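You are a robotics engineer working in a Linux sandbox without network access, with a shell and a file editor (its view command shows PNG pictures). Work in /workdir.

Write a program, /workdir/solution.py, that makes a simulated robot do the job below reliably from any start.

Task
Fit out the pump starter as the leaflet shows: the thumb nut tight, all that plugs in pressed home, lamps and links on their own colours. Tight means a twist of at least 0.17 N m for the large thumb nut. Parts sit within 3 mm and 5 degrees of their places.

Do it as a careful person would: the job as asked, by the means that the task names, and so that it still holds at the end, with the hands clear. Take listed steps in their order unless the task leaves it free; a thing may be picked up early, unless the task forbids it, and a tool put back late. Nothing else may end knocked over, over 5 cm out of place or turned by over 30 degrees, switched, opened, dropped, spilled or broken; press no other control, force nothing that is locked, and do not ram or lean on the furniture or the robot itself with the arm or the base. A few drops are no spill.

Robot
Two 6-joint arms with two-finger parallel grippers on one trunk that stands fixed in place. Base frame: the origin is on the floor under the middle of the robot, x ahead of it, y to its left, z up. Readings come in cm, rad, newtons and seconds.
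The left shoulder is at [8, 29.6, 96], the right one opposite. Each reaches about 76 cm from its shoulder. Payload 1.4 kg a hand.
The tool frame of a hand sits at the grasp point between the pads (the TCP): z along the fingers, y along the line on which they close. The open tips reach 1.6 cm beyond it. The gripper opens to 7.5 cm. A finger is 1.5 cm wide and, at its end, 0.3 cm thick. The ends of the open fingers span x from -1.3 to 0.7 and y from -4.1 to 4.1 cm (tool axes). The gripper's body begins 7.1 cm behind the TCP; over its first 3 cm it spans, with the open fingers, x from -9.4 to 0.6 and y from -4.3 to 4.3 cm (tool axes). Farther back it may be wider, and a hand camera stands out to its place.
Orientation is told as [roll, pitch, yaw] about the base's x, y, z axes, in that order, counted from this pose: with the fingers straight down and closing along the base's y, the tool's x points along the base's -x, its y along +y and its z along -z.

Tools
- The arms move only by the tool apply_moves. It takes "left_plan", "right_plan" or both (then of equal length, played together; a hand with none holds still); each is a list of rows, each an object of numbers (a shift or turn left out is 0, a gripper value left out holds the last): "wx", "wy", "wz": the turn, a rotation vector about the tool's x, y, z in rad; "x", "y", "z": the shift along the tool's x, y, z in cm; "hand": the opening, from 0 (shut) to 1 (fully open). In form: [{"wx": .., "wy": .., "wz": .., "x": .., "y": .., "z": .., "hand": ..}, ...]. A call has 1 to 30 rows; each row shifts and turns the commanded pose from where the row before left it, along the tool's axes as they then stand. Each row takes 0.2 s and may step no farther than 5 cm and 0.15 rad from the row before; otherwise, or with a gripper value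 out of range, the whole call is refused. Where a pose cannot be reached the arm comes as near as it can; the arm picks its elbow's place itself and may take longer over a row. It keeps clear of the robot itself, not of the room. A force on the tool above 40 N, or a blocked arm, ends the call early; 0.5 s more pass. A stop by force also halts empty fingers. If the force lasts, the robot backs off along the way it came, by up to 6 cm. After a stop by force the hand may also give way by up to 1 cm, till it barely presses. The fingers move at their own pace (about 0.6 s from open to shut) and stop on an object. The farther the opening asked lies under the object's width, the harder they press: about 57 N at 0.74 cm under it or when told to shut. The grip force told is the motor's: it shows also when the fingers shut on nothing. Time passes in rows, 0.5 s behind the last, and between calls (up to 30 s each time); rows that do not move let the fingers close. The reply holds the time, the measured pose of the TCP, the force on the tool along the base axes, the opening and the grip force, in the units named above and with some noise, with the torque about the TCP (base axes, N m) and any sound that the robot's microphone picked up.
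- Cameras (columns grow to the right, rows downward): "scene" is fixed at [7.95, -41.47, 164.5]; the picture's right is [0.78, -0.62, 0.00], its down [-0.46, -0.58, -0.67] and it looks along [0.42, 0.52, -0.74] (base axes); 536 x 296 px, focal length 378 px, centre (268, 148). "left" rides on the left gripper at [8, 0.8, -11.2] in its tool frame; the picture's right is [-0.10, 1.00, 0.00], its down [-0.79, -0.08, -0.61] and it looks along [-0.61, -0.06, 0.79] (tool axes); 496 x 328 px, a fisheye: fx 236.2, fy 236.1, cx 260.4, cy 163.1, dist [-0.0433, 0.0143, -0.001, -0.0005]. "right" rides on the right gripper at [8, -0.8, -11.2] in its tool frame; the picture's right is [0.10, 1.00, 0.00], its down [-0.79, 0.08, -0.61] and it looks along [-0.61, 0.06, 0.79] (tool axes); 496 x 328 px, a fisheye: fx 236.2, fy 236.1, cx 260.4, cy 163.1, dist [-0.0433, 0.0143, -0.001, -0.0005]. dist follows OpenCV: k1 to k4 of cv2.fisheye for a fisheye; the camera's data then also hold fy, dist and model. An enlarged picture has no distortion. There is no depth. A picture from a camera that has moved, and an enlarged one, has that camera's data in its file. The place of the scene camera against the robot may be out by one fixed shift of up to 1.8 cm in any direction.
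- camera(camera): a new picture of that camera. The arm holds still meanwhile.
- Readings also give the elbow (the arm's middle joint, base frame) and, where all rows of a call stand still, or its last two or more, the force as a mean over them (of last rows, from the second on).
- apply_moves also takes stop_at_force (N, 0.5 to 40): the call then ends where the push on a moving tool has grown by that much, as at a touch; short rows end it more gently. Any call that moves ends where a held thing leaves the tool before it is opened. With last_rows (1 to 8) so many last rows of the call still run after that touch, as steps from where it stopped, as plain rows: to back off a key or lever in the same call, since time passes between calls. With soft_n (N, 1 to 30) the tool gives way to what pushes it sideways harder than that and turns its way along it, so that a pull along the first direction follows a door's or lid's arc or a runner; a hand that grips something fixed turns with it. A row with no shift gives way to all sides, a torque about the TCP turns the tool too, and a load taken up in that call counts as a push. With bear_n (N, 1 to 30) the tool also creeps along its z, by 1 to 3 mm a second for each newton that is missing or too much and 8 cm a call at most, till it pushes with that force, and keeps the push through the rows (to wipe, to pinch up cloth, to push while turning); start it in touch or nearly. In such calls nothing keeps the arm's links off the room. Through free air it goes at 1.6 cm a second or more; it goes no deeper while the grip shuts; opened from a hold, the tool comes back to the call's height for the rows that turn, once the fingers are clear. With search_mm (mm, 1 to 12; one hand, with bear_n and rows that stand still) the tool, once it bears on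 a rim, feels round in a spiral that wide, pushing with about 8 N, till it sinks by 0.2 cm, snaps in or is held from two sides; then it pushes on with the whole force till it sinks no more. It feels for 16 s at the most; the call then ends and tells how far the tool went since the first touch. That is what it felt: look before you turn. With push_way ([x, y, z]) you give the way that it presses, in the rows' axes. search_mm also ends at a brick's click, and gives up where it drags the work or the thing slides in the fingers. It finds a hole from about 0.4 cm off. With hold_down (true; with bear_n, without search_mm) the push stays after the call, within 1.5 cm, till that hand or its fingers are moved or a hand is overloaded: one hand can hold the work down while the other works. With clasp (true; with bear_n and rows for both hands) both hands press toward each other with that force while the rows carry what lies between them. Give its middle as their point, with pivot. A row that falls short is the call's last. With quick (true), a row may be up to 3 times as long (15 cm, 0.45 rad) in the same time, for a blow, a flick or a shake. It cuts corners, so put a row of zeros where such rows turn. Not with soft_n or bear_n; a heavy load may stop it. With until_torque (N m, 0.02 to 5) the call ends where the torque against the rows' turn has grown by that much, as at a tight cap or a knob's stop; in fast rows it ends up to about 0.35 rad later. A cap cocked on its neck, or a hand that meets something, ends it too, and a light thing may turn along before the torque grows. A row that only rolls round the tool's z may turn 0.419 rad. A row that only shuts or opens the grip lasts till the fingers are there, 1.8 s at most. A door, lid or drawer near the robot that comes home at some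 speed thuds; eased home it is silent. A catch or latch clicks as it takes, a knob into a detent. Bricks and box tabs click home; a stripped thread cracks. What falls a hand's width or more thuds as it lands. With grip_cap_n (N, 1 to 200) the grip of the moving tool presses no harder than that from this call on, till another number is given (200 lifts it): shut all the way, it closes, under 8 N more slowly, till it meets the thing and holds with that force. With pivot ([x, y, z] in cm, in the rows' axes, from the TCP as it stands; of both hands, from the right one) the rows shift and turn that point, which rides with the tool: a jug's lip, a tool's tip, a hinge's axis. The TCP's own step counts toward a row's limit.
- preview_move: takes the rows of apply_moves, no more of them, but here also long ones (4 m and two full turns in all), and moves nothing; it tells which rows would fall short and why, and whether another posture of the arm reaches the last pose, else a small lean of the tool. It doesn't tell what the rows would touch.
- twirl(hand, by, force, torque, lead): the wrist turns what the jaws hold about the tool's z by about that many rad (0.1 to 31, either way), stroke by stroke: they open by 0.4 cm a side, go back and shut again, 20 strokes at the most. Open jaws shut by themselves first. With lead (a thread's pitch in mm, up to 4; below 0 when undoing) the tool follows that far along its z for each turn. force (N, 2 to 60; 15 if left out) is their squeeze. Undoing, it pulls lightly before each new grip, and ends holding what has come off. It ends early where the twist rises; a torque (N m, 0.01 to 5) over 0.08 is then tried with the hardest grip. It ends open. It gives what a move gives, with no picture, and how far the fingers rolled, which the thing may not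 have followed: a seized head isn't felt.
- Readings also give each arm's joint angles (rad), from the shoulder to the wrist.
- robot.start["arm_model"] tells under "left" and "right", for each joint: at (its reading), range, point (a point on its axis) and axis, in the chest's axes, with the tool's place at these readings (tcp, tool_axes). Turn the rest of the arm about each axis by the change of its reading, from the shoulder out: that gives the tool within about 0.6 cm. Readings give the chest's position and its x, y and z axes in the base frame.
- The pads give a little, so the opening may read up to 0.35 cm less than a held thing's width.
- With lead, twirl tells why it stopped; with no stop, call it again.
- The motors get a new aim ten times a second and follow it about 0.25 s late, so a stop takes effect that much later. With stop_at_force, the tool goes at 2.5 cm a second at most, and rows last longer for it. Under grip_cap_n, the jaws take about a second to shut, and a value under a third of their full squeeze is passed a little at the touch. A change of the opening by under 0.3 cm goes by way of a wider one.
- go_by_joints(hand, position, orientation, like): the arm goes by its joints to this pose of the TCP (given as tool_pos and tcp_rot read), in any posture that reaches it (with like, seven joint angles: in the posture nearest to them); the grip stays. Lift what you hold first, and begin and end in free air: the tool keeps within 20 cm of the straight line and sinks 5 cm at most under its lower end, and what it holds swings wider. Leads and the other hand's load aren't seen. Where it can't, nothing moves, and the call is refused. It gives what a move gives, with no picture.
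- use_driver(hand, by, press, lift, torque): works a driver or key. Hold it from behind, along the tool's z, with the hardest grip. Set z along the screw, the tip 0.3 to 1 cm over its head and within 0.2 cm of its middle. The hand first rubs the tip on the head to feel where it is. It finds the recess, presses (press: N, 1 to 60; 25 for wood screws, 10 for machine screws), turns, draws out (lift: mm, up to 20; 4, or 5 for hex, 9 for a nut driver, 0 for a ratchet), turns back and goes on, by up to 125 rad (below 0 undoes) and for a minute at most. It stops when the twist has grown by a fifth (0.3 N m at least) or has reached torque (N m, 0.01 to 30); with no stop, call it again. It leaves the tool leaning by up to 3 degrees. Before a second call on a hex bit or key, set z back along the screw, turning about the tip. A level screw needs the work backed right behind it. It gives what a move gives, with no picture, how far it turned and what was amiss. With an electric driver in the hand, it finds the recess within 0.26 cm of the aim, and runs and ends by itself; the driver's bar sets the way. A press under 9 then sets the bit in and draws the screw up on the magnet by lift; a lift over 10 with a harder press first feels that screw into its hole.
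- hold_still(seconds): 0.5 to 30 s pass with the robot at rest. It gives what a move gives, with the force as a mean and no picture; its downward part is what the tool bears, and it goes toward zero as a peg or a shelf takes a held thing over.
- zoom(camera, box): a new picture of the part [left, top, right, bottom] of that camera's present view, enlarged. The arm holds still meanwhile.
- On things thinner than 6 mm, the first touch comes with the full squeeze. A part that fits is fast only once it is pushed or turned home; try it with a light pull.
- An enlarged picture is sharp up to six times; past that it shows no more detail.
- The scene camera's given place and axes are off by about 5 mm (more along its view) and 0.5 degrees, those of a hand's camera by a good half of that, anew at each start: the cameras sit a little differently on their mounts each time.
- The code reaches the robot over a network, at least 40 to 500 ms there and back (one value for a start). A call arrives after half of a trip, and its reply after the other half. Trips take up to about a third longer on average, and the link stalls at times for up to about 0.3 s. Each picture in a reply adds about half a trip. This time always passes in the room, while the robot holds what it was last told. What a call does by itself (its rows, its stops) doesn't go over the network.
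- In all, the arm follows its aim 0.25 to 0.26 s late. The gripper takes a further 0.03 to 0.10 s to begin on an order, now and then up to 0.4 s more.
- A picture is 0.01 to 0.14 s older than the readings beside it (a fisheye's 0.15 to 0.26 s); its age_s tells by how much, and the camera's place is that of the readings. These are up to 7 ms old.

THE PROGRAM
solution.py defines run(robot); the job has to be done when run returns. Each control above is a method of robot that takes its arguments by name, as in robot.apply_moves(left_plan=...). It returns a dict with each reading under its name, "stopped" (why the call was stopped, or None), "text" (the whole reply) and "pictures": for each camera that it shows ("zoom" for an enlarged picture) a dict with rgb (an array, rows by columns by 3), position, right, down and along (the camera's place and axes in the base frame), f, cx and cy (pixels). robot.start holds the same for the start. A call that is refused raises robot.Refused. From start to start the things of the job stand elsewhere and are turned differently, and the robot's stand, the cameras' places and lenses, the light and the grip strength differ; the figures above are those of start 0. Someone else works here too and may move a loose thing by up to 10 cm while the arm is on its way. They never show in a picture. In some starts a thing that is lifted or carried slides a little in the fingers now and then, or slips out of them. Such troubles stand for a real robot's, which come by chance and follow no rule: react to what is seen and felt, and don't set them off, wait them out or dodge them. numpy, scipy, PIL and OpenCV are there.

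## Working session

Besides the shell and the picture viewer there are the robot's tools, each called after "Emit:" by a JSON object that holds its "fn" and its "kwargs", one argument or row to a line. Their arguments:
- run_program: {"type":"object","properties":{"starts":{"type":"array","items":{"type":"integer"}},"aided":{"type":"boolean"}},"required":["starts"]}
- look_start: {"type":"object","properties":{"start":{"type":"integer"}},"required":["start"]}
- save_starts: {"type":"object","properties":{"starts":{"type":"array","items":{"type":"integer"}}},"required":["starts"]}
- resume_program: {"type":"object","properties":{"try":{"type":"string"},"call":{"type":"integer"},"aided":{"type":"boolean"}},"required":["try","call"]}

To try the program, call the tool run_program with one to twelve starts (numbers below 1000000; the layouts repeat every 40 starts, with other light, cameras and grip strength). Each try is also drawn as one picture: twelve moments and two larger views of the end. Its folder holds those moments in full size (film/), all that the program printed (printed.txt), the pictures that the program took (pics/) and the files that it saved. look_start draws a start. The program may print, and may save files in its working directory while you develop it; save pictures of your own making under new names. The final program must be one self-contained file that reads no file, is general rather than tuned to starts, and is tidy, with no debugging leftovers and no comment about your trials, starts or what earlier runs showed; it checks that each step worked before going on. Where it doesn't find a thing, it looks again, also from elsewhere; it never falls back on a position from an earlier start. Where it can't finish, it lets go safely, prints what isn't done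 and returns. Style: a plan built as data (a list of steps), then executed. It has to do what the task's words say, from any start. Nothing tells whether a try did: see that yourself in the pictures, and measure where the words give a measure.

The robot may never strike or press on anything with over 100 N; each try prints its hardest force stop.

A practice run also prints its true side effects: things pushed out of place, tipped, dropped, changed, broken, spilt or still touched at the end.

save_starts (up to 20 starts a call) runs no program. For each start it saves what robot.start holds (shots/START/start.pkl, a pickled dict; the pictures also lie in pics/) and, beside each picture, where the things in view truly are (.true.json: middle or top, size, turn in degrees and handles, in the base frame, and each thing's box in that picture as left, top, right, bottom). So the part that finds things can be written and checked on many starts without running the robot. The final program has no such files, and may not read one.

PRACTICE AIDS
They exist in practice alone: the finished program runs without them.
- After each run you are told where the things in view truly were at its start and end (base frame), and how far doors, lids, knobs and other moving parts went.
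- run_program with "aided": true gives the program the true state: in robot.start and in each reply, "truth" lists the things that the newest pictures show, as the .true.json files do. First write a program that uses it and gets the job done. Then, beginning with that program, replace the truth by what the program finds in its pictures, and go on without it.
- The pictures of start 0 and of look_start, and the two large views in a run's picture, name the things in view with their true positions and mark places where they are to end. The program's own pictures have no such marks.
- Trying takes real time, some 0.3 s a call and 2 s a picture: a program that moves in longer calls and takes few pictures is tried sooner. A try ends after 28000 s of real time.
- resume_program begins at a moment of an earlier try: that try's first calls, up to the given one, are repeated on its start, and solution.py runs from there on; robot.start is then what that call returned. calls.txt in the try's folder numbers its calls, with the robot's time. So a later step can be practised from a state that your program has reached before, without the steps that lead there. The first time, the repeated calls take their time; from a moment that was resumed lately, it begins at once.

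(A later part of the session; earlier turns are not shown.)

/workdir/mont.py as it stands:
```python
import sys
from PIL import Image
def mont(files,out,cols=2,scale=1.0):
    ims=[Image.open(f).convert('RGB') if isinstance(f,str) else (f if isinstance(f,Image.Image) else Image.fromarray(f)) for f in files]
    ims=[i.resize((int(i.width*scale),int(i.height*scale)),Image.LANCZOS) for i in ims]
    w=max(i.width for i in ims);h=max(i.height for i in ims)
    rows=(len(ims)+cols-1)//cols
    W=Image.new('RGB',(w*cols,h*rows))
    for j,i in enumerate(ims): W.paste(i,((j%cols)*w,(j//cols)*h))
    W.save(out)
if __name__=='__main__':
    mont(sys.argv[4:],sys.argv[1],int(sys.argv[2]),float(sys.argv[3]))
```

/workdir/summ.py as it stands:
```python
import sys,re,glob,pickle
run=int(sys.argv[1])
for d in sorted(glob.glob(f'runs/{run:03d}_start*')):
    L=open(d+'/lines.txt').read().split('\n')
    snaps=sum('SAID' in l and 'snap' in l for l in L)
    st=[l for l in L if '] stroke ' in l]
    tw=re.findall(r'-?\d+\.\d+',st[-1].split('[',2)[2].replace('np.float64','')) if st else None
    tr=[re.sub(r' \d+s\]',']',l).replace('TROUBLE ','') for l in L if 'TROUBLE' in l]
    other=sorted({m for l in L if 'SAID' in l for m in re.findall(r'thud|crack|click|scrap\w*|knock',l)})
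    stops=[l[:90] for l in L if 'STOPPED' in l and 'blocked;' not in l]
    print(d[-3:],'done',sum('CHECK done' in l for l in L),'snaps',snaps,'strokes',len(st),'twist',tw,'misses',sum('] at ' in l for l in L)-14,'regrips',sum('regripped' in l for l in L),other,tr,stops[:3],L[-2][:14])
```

```bash
cd /workdir && W=190 ./L 037 340 'second relay' | head -90; ls runs/037_start340 | grep -E "fit_1(2[5-9]|3|4[0-1])" | tr '\n' ' '
```

```text
fit_1253_board.jpg fit_1254_grip.jpg fit_1264_board.jpg fit_1264_grip.jpg fit_1273_board.jpg fit_1273_first_relay.jpg fit_1277_board.jpg fit_1277_fuse_block.jpg fit_1278_astray.jpg fit_1282_fuse_block.jpg fit_1283_astray.jpg fit_1287_fuse_block.jpg fit_1287_second_relay.jpg fit_1291_fuse_block.jpg fit_1291_second_relay.jpg fit_1301_grip.jpg fit_1304_fuse_block.jpg fit_1305_fuse_block.jpg fit_1305_grip.jpg fit_1308_fuse_block.jpg fit_1309_fuse_block.jpg fit_1310_grip.jpg fit_1329_astray.jpg fit_1333_board.jpg fit_1333_fuse_block.jpg fit_1333_lamp_block.jpg fit_1334_astray.jpg fit_1338_second_relay.jpg fit_1342_second_relay.jpg fit_1352_grip.jpg fit_1355_board.jpg fit_1355_grip.jpg fit_1362_board.jpg fit_1363_grip.jpg fit_1387_board.jpg fit_1387_grip.jpg fit_1393_board.jpg fit_1393_second_relay.jpg fit_1398_board.jpg fit_1398_fuse_block.jpg fit_1398_green_lamp.jpg fit_1398_lamp_block.jpg fit_1403_green_lamp.jpg fit_1403_lamp_block.jpg fit_1408_green_lamp.jpg fit_1408_lamp_block.jpg grep: runs/031_start340/lines.txt: No such file or directory
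```

```bash
cd /workdir && cat L; ls runs/037_start340 | grep -v fit_ ; ls runs | tail -40 | tr '\n' ' '
```

```text
#!/bin/bash
# L run start [grep pattern]
grep -vE "head pan|^ |^Trace|^$|SAID ..stops so far: [0-9]+..$" runs/$(printf %03d $1)_start$2/lines.txt | grep -E "${3:-.}" | sed -E 's/ +/ /g; s/\[ /[/g; s/ \]/]/g; s/ [0-9]+s\]/]/; s/([^0-9])0\./\1\./g; s/np.float64//g' | cut -c1-${W:-190}
calls.txt
colours.pkl
film
film.png
lines.txt
log.pkl
pics
printed.txt
snaps.pkl
solution.py
state_0055.pkl
state_0081.pkl
state_0106.pkl
state_0142.pkl
state_0169.pkl
state_0208.pkl
state_0231.pkl
state_0259.pkl
state_0293.pkl
state_0326.pkl
state_0353.pkl
state_0381.pkl
state_0400.pkl
state_0428.pkl
state_0508.pkl
state_0870.pkl
state_0894.pkl
state_0928.pkl
state_0956.pkl
state_1014.pkl
state_1050.pkl
state_1081.pkl
state_1105.pkl
state_1132.pkl
state_1159.pkl
state_1221.pkl
state_1245.pkl
state_1273.pkl
state_1301.pkl
state_1329.pkl
state_1352.pkl
state_1393.pkl
state_1421.pkl
state_1454.pkl
state_1477.pkl
state_1520.pkl
state_1542.pkl
state_1573.pkl
state_1595.pkl
state_1625.pkl
state_1648.pkl
state_1689.pkl
state_1708.pkl
state_1738.pkl
030_start203 030_start204 030_start205 030_start206 030_start207 031_start201 031_start212 031_start213 031_start214 031_start215 031_start216 031_start229 031_start237 032_start237 033_start237 034_start229 035_start320 035_start321 035_start322 035_start323 035_start324 035_start325 035_start326 035_start327 036_start328 036_start329 036_start330 036_start331 036_start332 036_start333 036_start334 036_start335 037_start336 037_start337 037_start338 037_start339 037_start340 037_start341 037_start342 037_start343 
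```

```bash
cd /workdir && W=170 ./L 37 340 'second relay|TROUBLE|at \[' | awk -F'[][]' '$2>=1270 && $2<=1395' | head -80
```

```text
[1278] astray second relay .61 71 .0 [44.9 23.8 75.7] [-. -. 1.] [-. -. 1.]
[1278] astray second relay .64 67 .0 [45. 23.8 75.9] [-.1 -. 1.] [-.1 .1 1.]
[1278] astray second relay .68 80 .0 [44.9 23.9 76.1] [-.1 -. 1.] [.1 -. 1.]
[1278] astray second relay .39 47 .0 [44.7 24. 76.6] [. . 1.] [. . 1.]
[1278] astray second relay .54 64 .1 [46.1 21.9 77.2] [-.6 .8 .] [. -1. .]
[1278] astray second relay .55 65 .0 [46.2 21.9 77.1] [-.6 .8 -.] [. -1. -.]
[1278] astray second relay .57 67 .1 [46.1 22. 77.3] [-.6 .8 .] [-. 1. .]
[1278] astray second relay .55 63 .0 [46.2 21.9 77.1] [-.6 .8 -.] [. 1. -.]
[1278] astray second relay .25 28 .0 [46.5 22. 76.6] [-.6 .8 -.1] [1. . -.1]
[1278] astray second relay .29 33 .0 [46.5 22.1 76.8] [-.6 .8 -.] [1. . -.]
[1278] astray second relay .38 57 .2 [43.9 25.3 77.4] [.6 -.8 -.1] [. 1. -.1]
[1278] astray second relay .34 50 .0 [44. 25.2 77.1] [.6 -.8 -.] [. 1. -.]
[1278] astray second relay .35 38 .0 [46. 22.2 77.6] [-.5 .8 -.3] [.2 -.9 -.3]
[1278] astray second relay .34 52 .0 [43.9 25.3 77.2] [.6 -.8 .] [-. -1. .]
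[1278] astray second relay .35 53 .0 [44. 25.2 77.1] [.6 -.8 -.] [. -1. -.]
[1278] astray second relay .61 65 .0 [44.9 23.7 75.8] [-. . 1.] [. -. 1.]
[1278] astray second relay .38 46 .0 [44.7 24. 76.6] [. . 1.] [. . 1.]
[1278] astray second relay .26 30 .0 [47. 25. 76.8] [-.8 -.6 -.] [1. -. -.]
[1278] astray second relay .28 33 .0 [47. 25. 76.8] [-.8 -.6 -.] [1. . -.]
[1278] astray second relay .27 43 .0 [46.3 21.8 76.4] [-.5 .8 -.1] [-1. -.2 -.1]
[1278] astray second relay .18 30 .0 [46.4 22. 76.8] [-.6 .8 -.] [-1. . -.]
[1278] astray second relay .68 73 .0 [44.9 23.8 75.5] [. -.1 1.] [-. -.1 1.]
[1278] astray second relay .62 64 .0 [45. 23.9 75.9] [-.1 -. 1.] [-.1 .1 1.]
[1278] astray second relay .3 51 .6 [45. 23.4 79.8] [-.1 .2 -1.] [-. .2 -1.]
[1278] astray second relay .27 47 .3 [45. 23.6 79.4] [-. .1 -1.] [-. .1 -1.]
[1278] astray second relay .29 50 .3 [44.9 23.6 79.4] [. .1 -1.] [. -. -1.]
[1278] astray second relay .29 51 .3 [45. 23.6 79.4] [-. .1 -1.] [. -.1 -1.]
[1278] astray second relay .65 74 .0 [45. 23.8 75.4] [. -.1 1.] [. .1 1.]
[1278] astray second relay .62 71 .0 [44.9 23.8 75.5] [. -.1 1.] [. .1 1.]
[1278] identified second relay .713 [44.9 23.8 75.5] [.03 -.05 1.]
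[1278] taking second relay 2.033 left 36 1.0 [44.908 23.656 78.44 1.468 2.747 -.016]
[1283] astray second relay .77 85 .0 [44.8 23.7 75.3] [.1 -.1 1.] [-. -.1 1.]
[1283] astray second relay .87 96 .0 [44.8 23.7 75.5] [. -.1 1.] [-. -.1 1.]
[1283] astray second relay .32 57 .3 [45. 23.2 79.5] [-.1 .2 -1.] [-. .2 -1.]
[1283] astray second relay .24 38 .3 [44.9 23.5 79.4] [-. .1 -1.] [-. .1 -1.]
[1283] astray second relay .32 58 .4 [45. 23.2 79.5] [-.1 .2 -1.] [. -.2 -1.]
[1283] astray second relay .24 39 .3 [44.9 23.5 79.4] [-. .1 -1.] [. -.1 -1.]
[1283] astray second relay .78 86 .0 [44.8 23.7 75.3] [.1 -.1 1.] [. .1 1.]
[1283] astray second relay .88 96 .0 [44.8 23.7 75.5] [. -.1 1.] [. .1 1.]
[1283] identified second relay .925 [44.8 23.7 75.5] [.03 -.05 1.]
[1283] taking second relay 2.032 left 37 1.0 [44.813 23.585 78.44 1.488 2.737 -.016]
[1287] measure second relay .9 73 False [.043 -.073 -.007 -.002 .003 -.016]
[1291] measure second relay .94 77 False [.018 .003 .001 .001 .002 .015]
[1301] grip second relay .73 112 False [.137 -.009 -.281 -.007 -.035 -.004]
[1305] grip second relay .98 52 False [-.005 . .001 -. . .]
[1310] grip second relay .86 130 True [-.016 .005 .002 -.001 -.003 -.002]
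[1329] astray second relay .83 91 .1 [39.2 12.5 75.1] [.1 .1 1.] [-. -.1 1.]
[1329] astray second relay .75 81 .0 [39.2 12.5 75.2] [. . 1.] [. . 1.]
[1329] astray second relay .24 39 1.4 [39.4 12.7 79.2] [-. -. -1.] [. . -1.]
[1329] astray second relay .25 41 1.3 [39.5 12.8 79.] [-.1 -.1 -1.] [-. .1 -1.]
[1329] astray second relay .24 40 1.5 [39.4 12.6 79.2] [-. -. -1.] [. -. -1.]
[1329] astray second relay .25 40 1.3 [39.5 12.8 79.] [-.1 -.1 -1.] [. -.1 -1.]
[1329] astray second relay .8 89 .1 [39.2 12.5 75.1] [.1 .1 1.] [. .1 1.]
[1329] astray second relay .79 88 .1 [39.2 12.5 75.1] [.1 .1 1.] [. .1 1.]
[1329] identified second relay .867 [39.2 12.5 75.1] [.09 .07 .99]
[1329] taking second relay .519 left 1 1.0 [39.259 12.925 77.975 1.021 2.574 -.376]
[1334] astray second relay .9 143 .0 [39.3 12.6 75.2] [. . 1.] [. -. 1.]
[1334] astray second relay .62 96 .1 [39.1 12.4 75.1] [.1 .1 1.] [-. -.1 1.]
[1334] astray second relay .41 79 1.4 [39.3 12.6 79.1] [-. . -1.] [-. . -1.]
[1334] astray second relay .41 79 1.5 [39.3 12.6 79.2] [-. -. -1.] [. . -1.]
[1334] astray second relay .28 44 1.4 [39.4 12.5 79.1] [-. . -1.] [. . -1.]
[1334] astray second relay .24 35 1.5 [39.3 12.6 79.2] [-. -. -1.] [-. -. -1.]
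[1334] astray second relay .81 92 .0 [39.3 12.6 75.2] [. -. 1.] [. . 1.]
[1334] astray second relay .81 91 .0 [39.3 12.6 75.2] [. . 1.] [-. . 1.]
[1334] identified second relay .984 [39.3 12.6 75.2] [. .01 1.]
[1334] taking second relay .52 left 1 1.0 [39.116 12.814 78.111 1.05 2.519 -.245]
[1338] track left second relay .94 113 [-.033 -.134 -.09 .006 -.002 .003]
[1342] track left second relay .96 125 [-.056 .039 -.08 .002 -.001 -.]
[1352] grip second relay .97 247 False [.002 .031 -.038 -.005 -.003 .]
[1355] grip second relay .99 87 False [.001 -. -.004 . . -.]
[1363] grip second relay .91 214 False [-.003 -.003 .005 .001 -.001 -.]
[1387] grip second relay .97 66 False [-. . -.004 -. -. -.]
[1387] at [.054 -.043 -.042 -.006 -.015 -.005] True
[1393] measure second relay .99 93 False [-.01 -.001 .015 .002 -.013 -.003]
[1393] confirm second relay .989 [-.01 -.001 .015 . . -.003]
```

```bash
cd /workdir/runs/037_start340 && python ../../mont.py ../../v/a.png 4 0.8 fit_1278_astray.jpg fit_1283_astray.jpg fit_1291_second_relay.jpg fit_1310_grip.jpg fit_1329_astray.jpg fit_1334_astray.jpg fit_1342_second_relay.jpg fit_1352_grip.jpg fit_1363_grip.jpg fit_1387_grip.jpg fit_1393_second_relay.jpg fit_1273_first_relay.jpg
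```

```text
(no output)
```

View /workdir/v/a.png

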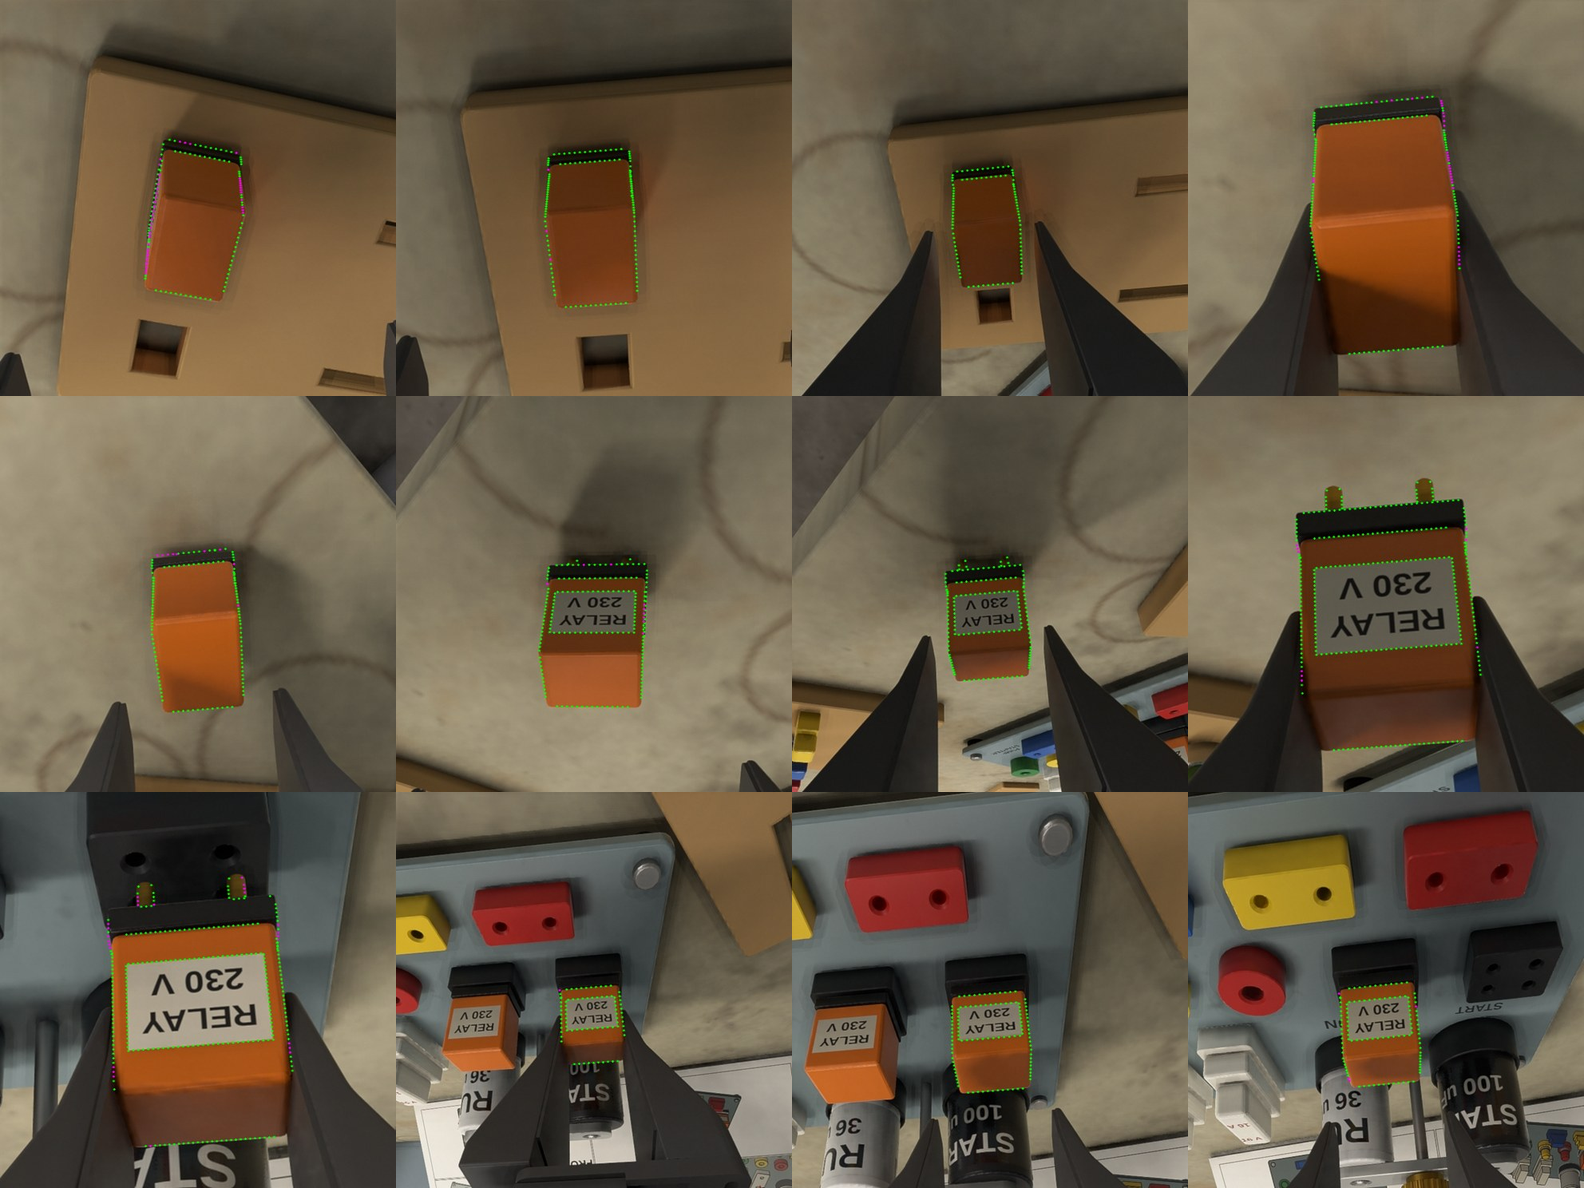

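```bash
cd /workdir && sed -n 1,60p src/c_kit.py; sed -n 105,122p src/c_kit.py; grep -n "usual_way\|set_down" src/*.py | cut -c1-170
```

```text
# ---------------------------------------------------------------- the kit and the gripper

PIN_LENGTH = 0.9
SOCKET_TOP = 2.46
TRAY_TOP = 1.4
PLATE_TOP = 1.19
CAP_HEIGHT = 6.6
STRAP_THICKNESS = 0.6
STUD = (4.6, 4.6)
STUD_TOP = 9.3
BETWEEN_RIBS = [(x, y, 0.68) for x in (-1.5, 1.5) for y in (-0.4, 0, 0.4)]
ROUND = 36

Pinch = namedtuple("Pinch", "centre axis width depths cost", defaults=[0.0])
Spin = namedtuple("Spin", "angle wider cost", defaults=[0.0, 0.0])


class Thing:
    """A rigid thing; `local` is its pose on its holder, or in the room if it stands on the table."""
    folds, astray, is_base, home = 1, False, True, False

    def __init__(self, name, body, holder=None, local=None):
        self.name, self.body, self.holder, self.local = name, body, holder, local

    @property
    def is_round(self):
        return self.folds == ROUND

    @property
    def pose(self):
        if self.holder is None:
            return self.local
        outer = self.holder.pose
        return None if outer is None else outer @ self.local


class Part(Thing):
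    """A thing to fit: `seat` is its place on the board, and it begins to engage `travel` above that.

    It looks the same in `folds` turns about its own axis.
    """
    is_base = is_printed = False

    def __init__(self, name, body, seat, travel, pinches, folds, holder=None, local=None):
        super().__init__(name, body, holder, local)
        self.seat, self.travel, self.pinches, self.folds = seat, travel, pinches, folds
        self.set_down = self.take_up = spins(folds if self.is_round else 1)
        self.doubt = self.held_width = self.origin = self.last_rest = self.lost_at = None
        self.is_plug = seat[2, 3] == SOCKET_TOP
        self.snapped = False


def spins(count):
    return [Spin(2 * math.pi * k / count) for k in range(count)]


def is_long(thing):
    return radius_of(thing.body) > 4



def make_nut():
    body = Body([with_glossy_top(drum(0, 0, 1.18, 0.39, 1.4, BRASS, 0.08)), drum(0, 0, 0.87, 0, 0.44, BRASS, 0.02)],
                [circle_mark(0, 0, 1.4, 0.36), circle_mark(0, 0, 1.39, 1.14)])
    seat = upright(*STUD, PLATE_TOP + CAP_HEIGHT + STRAP_THICKNESS)
    return Part("thumb nut", body, seat, STUD_TOP - seat[2, 3],
                [Pinch((0, 0, 1.05), LEFT, 2.38, (0.3, 0.45))], ROUND)


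def make_fuse(name, y, tray, slot):
    body = Body([block(0, 0, 5.0, 2.2, 0, 1.215, WHITE, 0.21), block(0, 0, 3.81, 1.61, 1.1, 3.01, WHITE, 0.31),
                 *pins([(-1.6, 0), (1.6, 0)], 0.23)])
    pinches = [Pinch((0, 0, 2.2), LEFT, 1.61, (0.4, 0.6, 0.8)), Pinch((0, 0, 2.2), AHEAD, 3.81, (0.4, 0.6), 1.0)]
    return Part(name, body, upright(3.79, y, SOCKET_TOP), PIN_LENGTH, pinches, 2,
                tray, upright(3.61, slot, TRAY_TOP))


def make_relay(name, y, tray, slot):
src/c_kit.py:47:        self.set_down = self.take_up = spins(folds if self.is_round else 1)
src/g_bench.py:51:def usual_way(thing, frame):
src/g_bench.py:107:        frame = frame @ usual_way(part, frame)
src/g_bench.py:116:        part.astray, part.set_down = True, spins(part.folds)
src/g_bench.py:192:        fit, guess = fit._replace(pose=fit.pose @ usual_way(thing, guess)), guess @ usual_way(thing, guess)
src/h_plan.py:269:        return self.grasps.costs + np.min([self.stances(stop, self.part.set_down, wanted)[0] for stop in self.stops], 0)
src/h_plan.py:311:        found = [best_stances(part.holder, self.terrain, stop, part.set_down, present_grasp(part), 0) for stop in stops]
src/h_plan.py:314:        return (stop, stop.place @ upright(0, 0, 0, part.set_down[spin].angle)) if cost < np.inf else None
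```

```bash
cd /workdir && python summ.py 37 | cut -c1-400; W=150 ./L 37 341 ' at \[|TROUBLE|taking' | head -70
```

```text
336 done 16 snaps 10 strokes 25 twist ['0.5', '0.54', '0.54'] misses 2 regrips 0 [] [] [] [1338 1653s] p
337 done 16 snaps 10 strokes 24 twist ['0.13', '0.5', '0.59'] misses 3 regrips 0 [] ['[392] thumb nut the fingers did not close on it'] ['[1005 1371s] STOPPED stopped in row 2 (left hand): the force on the tool passed its limit '] [1438 1907s] p
338 done 16 snaps 10 strokes 27 twist ['0.34', '0.43', '0.35'] misses 0 regrips 0 [] ['[1023] red lamp the fingers do not get round it'] ['[571 867s] STOPPED stopped in row 6 (left hand): the held thing left the tool; the command'] [1248 1792s] p
339 done 16 snaps 10 strokes 24 twist ['0.12', '0.36', '0.41'] misses 2 regrips 0 [] ['[255] strap the fingers did not close on it'] [] [1415 1782s] p
340 done 16 snaps 10 strokes 39 twist ['0.39', '0.55', '0.36'] misses 3 regrips 0 [] ['[400] thumb nut the fingers did not close on it', '[956] first fuse carrier it has slipped from its hold', '[1014] first fuse carrier it does not stay in one place'] ['[728 957s] STOPPED stopped in row 6 (left hand): the held thing left the tool; the command', '[737 968s] STOPPED stopped in row 6 (left hand): th
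341 done 16 snaps 10 strokes 25 twist ['0.61', '0.37', '0.43'] misses 21 regrips 1 [] ['[1087] first fuse carrier it does not go into its place', '[1364] first fuse carrier it does not go into its place'] [] [1995 2467s] p
342 done 16 snaps 10 strokes 25 twist ['0.45', '0.54', '0.35'] misses 11 regrips 1 [] ['[128] start capacitor the hand was stopped on its way'] ['[128 217s] STOPPED stopped in row 10 (left hand): the held thing left the tool; the comman', '[1001 1297s] STOPPED stopped in row 1 (left hand): the force on the tool passed its limit '] [1589 1923s] p
343 done 16 snaps 10 strokes 28 twist ['0.41', '0.65', '0.34'] misses 2 regrips 0 [] [] [] [1445 1882s] p
[30] taking run capacitor 10.852 left 4 1.0 [67.003 23.396 78.777 .14 2.353 -.058]
[35] taking run capacitor 10.858 left 4 1.0 [66.941 23.498 78.777 .136 2.353 -.056]
[81] taking run capacitor 8.153 right 4 1.0 [45.468 7.886 78.682 -.292 2.078 .169]
[86] taking run capacitor 7.792 right 4 1.0 [45.253 7.804 78.682 -.293 2.078 .169]
[119] at [.009 -.04 .015 -.003 -.003 .001] False
[125] taking start capacitor 1.718 left 1 1.0 [66.614 32.791 78.748 .507 2.223 -.236]
[130] taking start capacitor 1.746 left 1 1.0 [66.61 32.723 78.748 -.676 2.187 .315]
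[188] at [.034 .01 .123 -.004 -.005 .] False
[194] taking strap rest 22.221 right 54 1.0 [62.03 -16.183 75.934 -.206 2.349 .085]
[200] taking strap rest 22.221 right 54 1.0 [62.08 -16.115 75.934 -.231 2.347 .096]
[246] taking strap 11.838 left 10 1.0 [42.302 10.742 77.111 1.179 2.469 -.261]
[251] taking strap 11.809 left 10 1.0 [42.521 10.745 77.111 1.178 2.469 -.261]
[297] taking strap 9.147 left 10 1.0 [56.321 12.727 77.002 .934 2.319 .312]
[301] taking strap 8.87 left 10 1.0 [57.033 12.328 76.96 .923 2.242 .268]
[356] at [-.043 .109 .301 .004 .001 -.003] False
[395] taking thumb nut 12.849 right 14 1.0 [68.987 -5.837 75.312 -.439 2.234 .205]
[400] taking thumb nut 13.032 right 14 1.0 [68.953 -5.715 75.312 -.467 2.23 .218]
[446] taking thumb nut 4.144 left 15 1.0 [41.187 21.822 75.312 -.821 2.147 .383]
[452] taking thumb nut 4.15 left 15 1.0 [41.65 23.15 75.312 1.295 1.955 -.604]
[497] at [-.147 -.043 .604 .014 -.005 .012] False
[741] taking strap rest .812 right 33 1.0 [40.811 8.804 75.975 -.852 2.406 .269]
[746] taking strap rest .808 right 33 1.0 [40.723 8.463 75.975 -.854 2.406 .269]
[787] taking first fuse carrier 2.919 left 1 1.0 [53.953 29.547 77.603 .397 2.153 -.207]
[792] taking first fuse carrier 2.919 left 1 1.0 [54.131 29.631 77.603 .398 2.153 -.207]
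[836] at [-.018 .242 .846 .003 -.005 -.001] False
[857] at [.312 -.047 .865 -.001 -.007 .008] False
[892] at [-.311 .099 .216 -.09 -.031 .008] False
[931] at [.91 -.354 1.903 -.045 -.086 .011] False
[954] at [.24 -.241 .772 -.003 -.046 .006] False
[974] at [.092 .129 .695 -.014 -.015 .001] False
[996] at [.706 -.017 .761 -.005 -.023 .] False
[1027] at [-.086 -.108 .963 -.004 -.021 .005] False
[1051] at [.446 .1 .912 -.009 -.022 .005] False
[1083] at [.054 -.072 .712 .003 -.007 .009] False
[1087] TROUBLE first fuse carrier it does not go into its place
[1119] at [-.694 .556 .694 .016 .026 .008] False
[1141] at [.679 -.228 1.094 -.016 -.038 .] False
[1170] at [.128 -.109 .874 -.009 -.012 .009] False
[1198] at [.235 -.157 .96 -.008 -.014 -.01] False
[1221] at [.29 -.112 .736 -.008 -.009 .013] False
[1247] at [.172 -.031 .81 -.01 -.008 .004] False
[1270] at [.843 -.265 .832 -.01 -.024 .001] False
[1298] at [-.103 -.163 .841 -.008 -.027 .002] False
[1322] at [.841 .04 .766 -.056 .001 -.005] False
[1360] at [-.075 -.045 .77 -.001 -.005 .005] False
[1364] TROUBLE first fuse carrier it does not go into its place
[1394] taking first fuse carrier 7.41 left 13 1.0 [44.77 8.093 77.298 .018 2.269 -.009]
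[1398] taking first fuse carrier 7.41 left 13 1.0 [44.743 7.918 77.298 .023 2.269 -.011]
[1444] at [.56 .279 .982 .007 -.025 .02] False
[1471] at [.053 -.018 -.044 -.016 -.007 -.002] True
[1479] taking second fuse carrier 5.864 left 12 1.0 [55.957 34.913 77.798 .407 2.239 -.19]
[1483] taking second fuse carrier 5.855 left 12 1.0 [56.044 34.871 77.798 .408 2.239 -.19]
[1526] at [.056 -.017 -.031 -.009 -.015 .002] True
[1533] taking first relay .748 left 1 1.0 [47.196 32.119 77.693 .456 2.496 -.144]
[1537] taking first relay .748 left 1 1.0 [47.246 32.233 77.693 .456 2.496 -.144]
[1574] at [.027 -.005 -.072 -.002 -.012 -.001] True
[1584] taking second relay 1.579 left 1 1.0 [49.249 37.519 77.724 .472 2.581 -.127]
[1588] taking second relay .749 left 1 1.0 [49.361 37.43 77.75 .482 2.667 -.107]
[1630] at [.081 -.026 -.083 -.003 -.015 -.003] True
[1638] taking green lamp .901 right 1 1.0 [47.122 -3.356 77.247 -.636 2.462 .201]
[1643] taking green lamp .9 right 1 1.0 [47.071 -3.45 77.247 -.643 2.46 .203]
[1692] at [.055 .029 -.035 .01 -.009 -.002] True
[1700] taking yellow lamp .992 left 1 1.0 [45.514 -11.434 77.199 1.266 2.156 -.461]
[1705] taking yellow lamp .991 left 1 1.0 [45.374 -11.539 77.199 1.269 2.155 -.462]
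[1751] at [.042 -.046 -.089 -.008 -.017 .001] True
[1760] taking red lamp .792 left 1 1.0 [46.099 -7.246 77.247 .898 2.392 -.283]
[1764] taking red lamp .791 left 1 1.0 [46.212 -7.192 77.247 .895 2.393 -.282]
[1811] at [.005 -.015 -.079 -.006 -.008 .001] True
[1820] taking blue link 1.76 left 1 1.0 [39.922 -6.217 76.923 .257 2.607 -.069]
[1824] taking blue link 1.761 left 1 1.0 [40.068 -6.234 76.923 .268 2.606 -.072]
```

```bash
cd /workdir && W=150 ./L 37 341 '.' | awk -F'[][]' '$2>=806 && $2<=935' | grep -vE "track|SAID" | head -90
```

```text
[808] lifted [-.094 .014 2.878 . -.001 -.002]
[810] grip first fuse carrier .83 109 False [-.025 -.008 -.001 -. .001 -.004]
[810] CHECK held 810
[810] placing True .958 1
[810] path left 3 1.25
[813] grip first fuse carrier .85 46 False [-.005 . .005 -. -.001 .]
[818] grip first fuse carrier .81 112 True [.309 .054 -.154 -.022 .098 -.01]
[828] lined up [-.004 .052 .017 .004 -. .001]
[829] lowered [.216 -.107 1.347 -.002 -.007 .]
[830] press 2 [-.247 .083 .845 .008 .01 -.005] [2.7 -.6 .1] [.04, .09, -.01]
[831] press 4 [-.253 .114 .721 .008 .013 -.005] [.1 . 2.8] [.05, .06, .01]
[832] press 8 [-.343 .134 .603 .008 .013 -.009] [. . 7.7] [.04, .11, .0]
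[833] STOPPED stopped in row 4 (left hand): the arm was blocked; the commanded pose is now the measured one
[833] press 12 [.013 .042 1.04 .001 -.008 -.001] [1.2 .3 -.7] [.03, -.09, .03]
[836] grip first fuse carrier .96 44 False [-.007 .001 .004 -. -.002 .]
[836] at [-.018 .242 .846 .003 -.005 -.001] False
[845] grip first fuse carrier .75 105 False [-.057 -.011 .008 .001 -.021 -.001]
[846] lined up [-.076 .012 .087 .004 -.005 -.]
[849] lowered [.043 .009 .777 .005 -.004 .002]
[850] press 2 [.032 .045 .731 .005 .001 .002] [-3.7 1.5 2.] [.03, -.05, -.01]
[851] press 4 [-.026 .069 .721 .005 .001 .002] [1.2 -.6 3.9] [.05, .1, -.05]
[852] press 8 [-.163 .065 .548 .005 .004 -.] [-2.2 1.6 10.2] [-.03, .16, -.02]
[853] STOPPED stopped in row 4 (left hand): the arm was blocked; the commanded pose is now the measured one
[853] press 12 [.237 .069 .957 . -.012 .01] [1. .1 .8] [-.02, -.06, .04]
[857] grip first fuse carrier .9 43 False [-. .001 .001 -. -. .]
[857] at [.312 -.047 .865 -.001 -.007 .008] False
[874] grip first fuse carrier .81 114 False [-.003 .005 .012 -.001 .001 -.]
[879] lined up [.053 -.032 .134 -.002 -.005 .001]
[881] lowered [-.057 -.03 .719 .001 .001 -.002]
[882] press 2 [-.101 .034 .545 .002 .004 .001] [. .9 2.6] [.0, .07, .03]
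[883] press 4 [-.198 .014 .445 .003 .003 .004] [. 1.6 4.2] [.02, .01, .17]
[884] press 8 [-.263 .086 .166 -. .003 .006] [-2.1 1.9 8.] [.02, -.05, .2]
[885] STOPPED stopped in row 4 (left hand): the arm was blocked; the commanded pose is now the measured one
[885] press 12 [-.049 .124 .142 -.012 -.016 .02] [-.5 . 1.2] [-.02, -.15, .02]
[886] STOPPED stopped in row 14 (left hand): the arm was blocked; the commanded pose is now the measured one
[886] press 16 [-.008 .146 -.032 -.017 -.02 .02] [-1.8 .6 .8] [.05, .12, .08]
[887] STOPPED stopped in row 18 (left hand): the arm was blocked; the commanded pose is now the measured one
[887] press 20 [-.091 .031 -.006 -.03 -.026 .015] [-1.2 1.8 -1.3] [.01, -.28, .09]
[888] STOPPED stopped in row 22 (left hand): the arm was blocked; the commanded pose is now the measured one
[888] press 25 [-.107 .016 -.064 -.043 -.022 .014] [-11.1 5.2 6.6] [-.03, -.04, -.02]
[889] STOPPED stopped in row 24 (left hand): the arm was blocked; the commanded pose is now the measured one
[889] press 30 [-.212 .108 .056 -.113 -.046 .009] [-10.1 5. 6.2] [.08, .19, -.11]
[892] grip first fuse carrier .97 34 False [-. -. .001 . -. .]
[892] at [-.311 .099 .216 -.09 -.031 .008] False
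[896] press 2 [-.068 -.03 .111 .02 .024 -.002] [-.8 .4 1.1] [-.08, -.07, .07]
[897] press 4 [-.123 -.026 .037 .022 .026 -.004] [-1.9 1.5 4.8] [-.05, -.02, .04]
[898] STOPPED stopped in row 4 (left hand): the arm was blocked; the commanded pose is now the measured one
[898] press 8 [.014 -.004 .183 .017 .012 .001] [.8 -.3 1.2] [-.05, -.07, -.01]
[899] STOPPED stopped in row 11 (left hand): the arm was blocked; the commanded pose is now the measured one
[899] press 12 [.111 .158 .206 .008 -.019 .004] [.2 . 1.4] [.09, .05, .1]
[900] STOPPED stopped in row 15 (left hand): the arm was blocked; the commanded pose is now the measured one
[900] press 16 [.075 .083 .216 -.007 -.028 .004] [-2.2 1. .7] [.08, -.13, .06]
[901] STOPPED stopped in row 19 (left hand): the arm was blocked; the commanded pose is now the measured one
[901] press 20 [.034 .017 .23 -.032 -.017 .002] [.5 .7 -.3] [.04, -.24, .07]
[902] STOPPED stopped in row 23 (left hand): the arm was blocked; the commanded pose is now the measured one
[902] press 25 [-.142 .017 .241 -.034 -.031 -.004] [-9.4 5.8 6.9] [.02, .16, -.1]
[903] STOPPED stopped in row 24 (left hand): the arm was blocked; the commanded pose is now the measured one
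[903] press 30 [-.921 .132 .809 -.068 -.022 -.005] [-6.7 3.4 3.9] [-.07, -.03, .05]
[904] regripped False
[916] grip first fuse carrier .43 83 False [-.227 .037 -.125 -.008 -.028 -.006]
[921] lined up [.035 . .01 . .001 .002]
[923] lowered [.213 -.091 1.068 -.002 -.004 .003]
[924] press 2 [.21 -.042 1.042 -.005 -.01 -.] [2.7 -1.4 .4] [-.03, .07, .02]
[925] press 4 [.114 -.096 .907 -.003 -.008 .] [2.4 -.9 4.2] [.02, .04, .0]
[926] STOPPED stopped in row 4 (left hand): the arm was blocked; the commanded pose is now the measured one
[926] press 8 [.463 -.144 1.309 -.015 -.033 .005] [.9 -1.3 -.2] [-.03, -.09, .02]
[931] grip first fuse carrier .55 116 False [-.21 .091 .029 -.001 -.015 .003]
[931] at [.91 -.354 1.903 -.045 -.086 .011] False
```

```bash
cd /workdir/runs/037_start341 && ls | grep -E "fit_0(8[0-9]|9[0-3])" | tr '\n' ' '; cat ../../src/f_hand.py
```

```text
fit_0800_fuse_block.jpg fit_0810_grip.jpg fit_0813_board.jpg fit_0813_grip.jpg fit_0817_board.jpg fit_0818_grip.jpg fit_0836_board.jpg fit_0836_grip.jpg fit_0844_board.jpg fit_0845_grip.jpg fit_0857_board.jpg fit_0857_grip.jpg fit_0873_board.jpg fit_0874_grip.jpg fit_0892_board.jpg fit_0892_grip.jpg fit_0915_board.jpg fit_0916_grip.jpg fit_0930_board.jpg fit_0931_grip.jpg fit_0937_board.jpg fit_0938_grip.jpg # ---------------------------------------------------------------- one hand: moves and pictures

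FULL_OPENING = 7.5
STEADY_REACH = 3.0
ROW_KEYS = ("x", "y", "z", "wx", "wy", "wz")


def row_of(six):
    return dict(zip(ROW_KEYS, map(float, six)))


class Hand:
    """Moves one tool by true poses, and takes pictures with its camera."""

    def __init__(self, robot, side):
        self.robot, self.side = robot, side
        self.arm = Arm(robot.start, side)
        self.errors = PoseErrors(self.arm)
        self.lens, self.snaps = robot.start["pictures"][side], 0
        self.note(robot.start)
        self.mount = self.told_mount = inv(self.read) @ camera_pose(self.lens)
        self.aim, self.gain = self.read, np.ones(3)
        self.parked = self.still = False

    def note(self, reply):
        self.reply = reply
        self.snaps += "snap" in reply["text"]
        self.read, self.width = read_pose(reply, self.side), reply[self.side + "_width"]

    @property
    def pose(self):
        return self.errors.true(self.read)

    @property
    def camera(self):
        return self.pose @ self.mount

    @property  # DEV
    def force(self):  # DEV
        return np.array(self.reply.get(self.side + "_mean force", self.reply[self.side + "_force"]))  # DEV

    def reading_for(self, target):
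        return self.errors.reads(target[None])[0]

    def play(self, rows, **options):
        """Plays rows, 30 to a call; returns why it was stopped, if it was."""
        self.parked = self.still = False
        if self.arm.slack(self.read[None])[0][0] < STEADY_REACH:
            rows = rows + [{}] * 3
        for first in range(0, len(rows), 30):
            self.note(self.robot.apply_moves(**{self.side + "_plan": rows[first:first + 30]}, **options))
            if self.reply["stopped"]:
                self.aim = self.read
                return self.reply["stopped"]
            for row in rows[first:first + 30]:
                self.aim = self.aim @ nudge([row.get(key, 0.0) for key in ROW_KEYS])
        return None

    def aim_at(self, aims, **options):
        aims = self.arm.drawn_in(np.array(aims))
        aims = [step for pair in zip([self.aim, *aims], aims) for step in between(*pair, 4.0, 0.14)]
        return self.play([row_of(six_of(inv(pair[0]) @ pair[1])) for pair in zip([self.aim, *aims], aims)], **options)

    def shift(self, six, step=1.0, **options):
        """Moves the aim by a shift and a rotation vector, both along the room's axes."""
        return self.aim_at(between(self.aim, offset_by(self.aim, six), step, 0.12), **options)

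    def move(self, target, step=1.0, **options):
        return self.shift(difference(self.read, self.reading_for(target)), step, **options)

    def rise(self, height):
        self.shift(np.r_[0, 0, height, 0, 0, 0], 0.6)

    def follow(self, route):
        """Passes through the poses, resting a moment at each so as not to cut the corners."""
        tools = [tool for pair in zip([self.pose, *route], route) for tool in between(*pair, 2.5, 0.12) + [pair[1]]]
        lead = difference(self.read, self.aim)
        return self.aim_at(offset_by(self.errors.reads(np.array(tools)), np.linspace(lead, 0 * lead, len(tools))))

    def settle(self, target, sideways=0.05, height=0.12, angle=0.6 * DEG, tries=12):
        """Creeps up on the target against the joints' friction; tells whether it got within the bounds."""
        goal, start, asked = self.reading_for(target), self.read, np.zeros(6)
        for _ in range(tries):
            error = difference(self.read, goal)
            if norm(error[:2]) < sideways and abs(error[2]) < height and norm(error[3:]) < angle:
                return True
            if norm((asked - difference(start, self.read))[:3]) > 2.0:
                break
            step = error * (0.5 + 0.4 * min(1.0, norm(error[:3])))
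            asked += step
            if self.shift(step):
                break
        return False

    def shoulder_way(self):
        """Where the tool goes for each cm that the shoulder alone lowers it."""
        way = self.arm.jacobians(self.read[None])[0][0, :3, 1]
        return way / -way[2]

    def swing(self, rise, step):
        """Rises or sinks by the shoulder alone, the other joints staying stuck, till it is there or is held up."""
        start, way = self.read[:3, 3], self.shoulder_way()
        for _ in range(8):
            gone = self.read[:3, 3] - start
            if gone[2] / rise >= 1 or rise < 0 and (gone + gone[2] * way)[:2] @ unit(start - self.arm.base)[:2] > 0.12:
                break
            self.aim_at([self.arm.bent(self.aim, np.array([0, -math.copysign(step, rise), 0, 0, 0, 0]))])

    def bear(self, base, point, force, torque=(0, 0, 0)):
        """Aims so far beyond `base`, an aim that exerts nothing, that the tool pushes with this force."""
        aim = self.arm.bent(base, self.arm.give(self.read, point, force, torque))
        return self.aim_at(between(self.aim, aim, 1.2, 0.05))

    def ease(self, lead):
        """Stops pushing where the tool now is."""
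        self.bear(offset_by(self.read, lead), self.read[:3, 3], 0 * UP)

    def wring(self, tools, lead, force):
        """Leads the tool through these poses, bearing with this force; returns the last torque about the vertical."""
        bases = offset_by(self.errors.reads(np.array(tools)), np.tile(lead, (len(tools), 1)))
        self.aim_at([self.arm.bent(base, self.arm.give(base, base[:3, 3], force)) for base in bases])
        return self.reply[self.side + "_torque"][2]

    def rest(self):
        """Waits till the arm has stopped swinging."""
        for _ in range(0 if self.still else 5):
            before = self.read
            self.note(self.robot.hold_still(seconds=0.5))
            self.still = norm(difference(before, self.read)[:3]) < 0.08
            if self.still:
                break

    def open_to(self, width, squeeze=200):
        self.play([{"hand": float(np.clip(width / FULL_OPENING, 0, 1))}], grip_cap_n=squeeze)

    def look(self, point, half):
        """An enlarged picture about a point of the camera frame, `half` pixels of the lens to each side."""
        lens, sideways = self.lens, max(norm(point[:2]), 1e-6)
        angle = math.atan2(sideways, point[2])
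        bent = angle * (1 + sum(k * angle ** (2 * n + 2) for n, k in enumerate(lens["dist"])))
        middle = np.array([lens["cx"], lens["cy"]]) + lens["f"] * bent * np.asarray(point[:2]) / sideways
        middle = np.clip(middle, half, np.array(lens["rgb"].shape[1::-1]) - half)
        box = [int(value) for value in np.r_[middle - half, middle + half]]
        self.rest()
        return Picture(self.robot.zoom(camera=self.side, box=box)["pictures"]["zoom"], self.gain)

    def look_at(self, place, radius):
        """A picture that takes in a ball of this radius about a place in the room."""
        point = carry(inv(self.camera), place)
        return self.look(point, np.clip(self.lens["f"] * math.atan2(radius, norm(point)), 45, 160))

    def look_round(self, thing, margin):
        return self.look_at(*ball_of(thing.body, thing.pose, margin))

    def gripper_view(self):
        """The gripper's bodies with their poses in the camera frame."""
        return [(fingers_at(self.width), inv(self.mount)), (PALM, inv(self.mount))]

    def find_mount(self):
        """Measures from the fingertips how the camera really sits on the gripper."""
        doubt = doubt_about(self.mount, 0.3, 0.3 * DEG)
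        for width, half in ((FULL_OPENING, 85), (3.0, 48)):
            self.open_to(width)
            picture = self.look(carry(inv(self.mount), (0, 0, 0.3)), half)
            fit = fit_pose(picture, fingers_at(self.width), inv(self.mount), doubt, strides=(8, 6, 4, 2, 1, 1))
            LOG("mount", self.side, round(fit.quality, 2), fit.count, six_of(inv(self.told_mount) @ inv(fit.pose)))  # DEV
            if fit.quality > 0.45:
                self.mount, doubt = inv(fit.pose), 4 * fit.doubt + doubt_about(np.eye(4), 0.02, 0.03 * DEG)
        self.open_to(FULL_OPENING)
```

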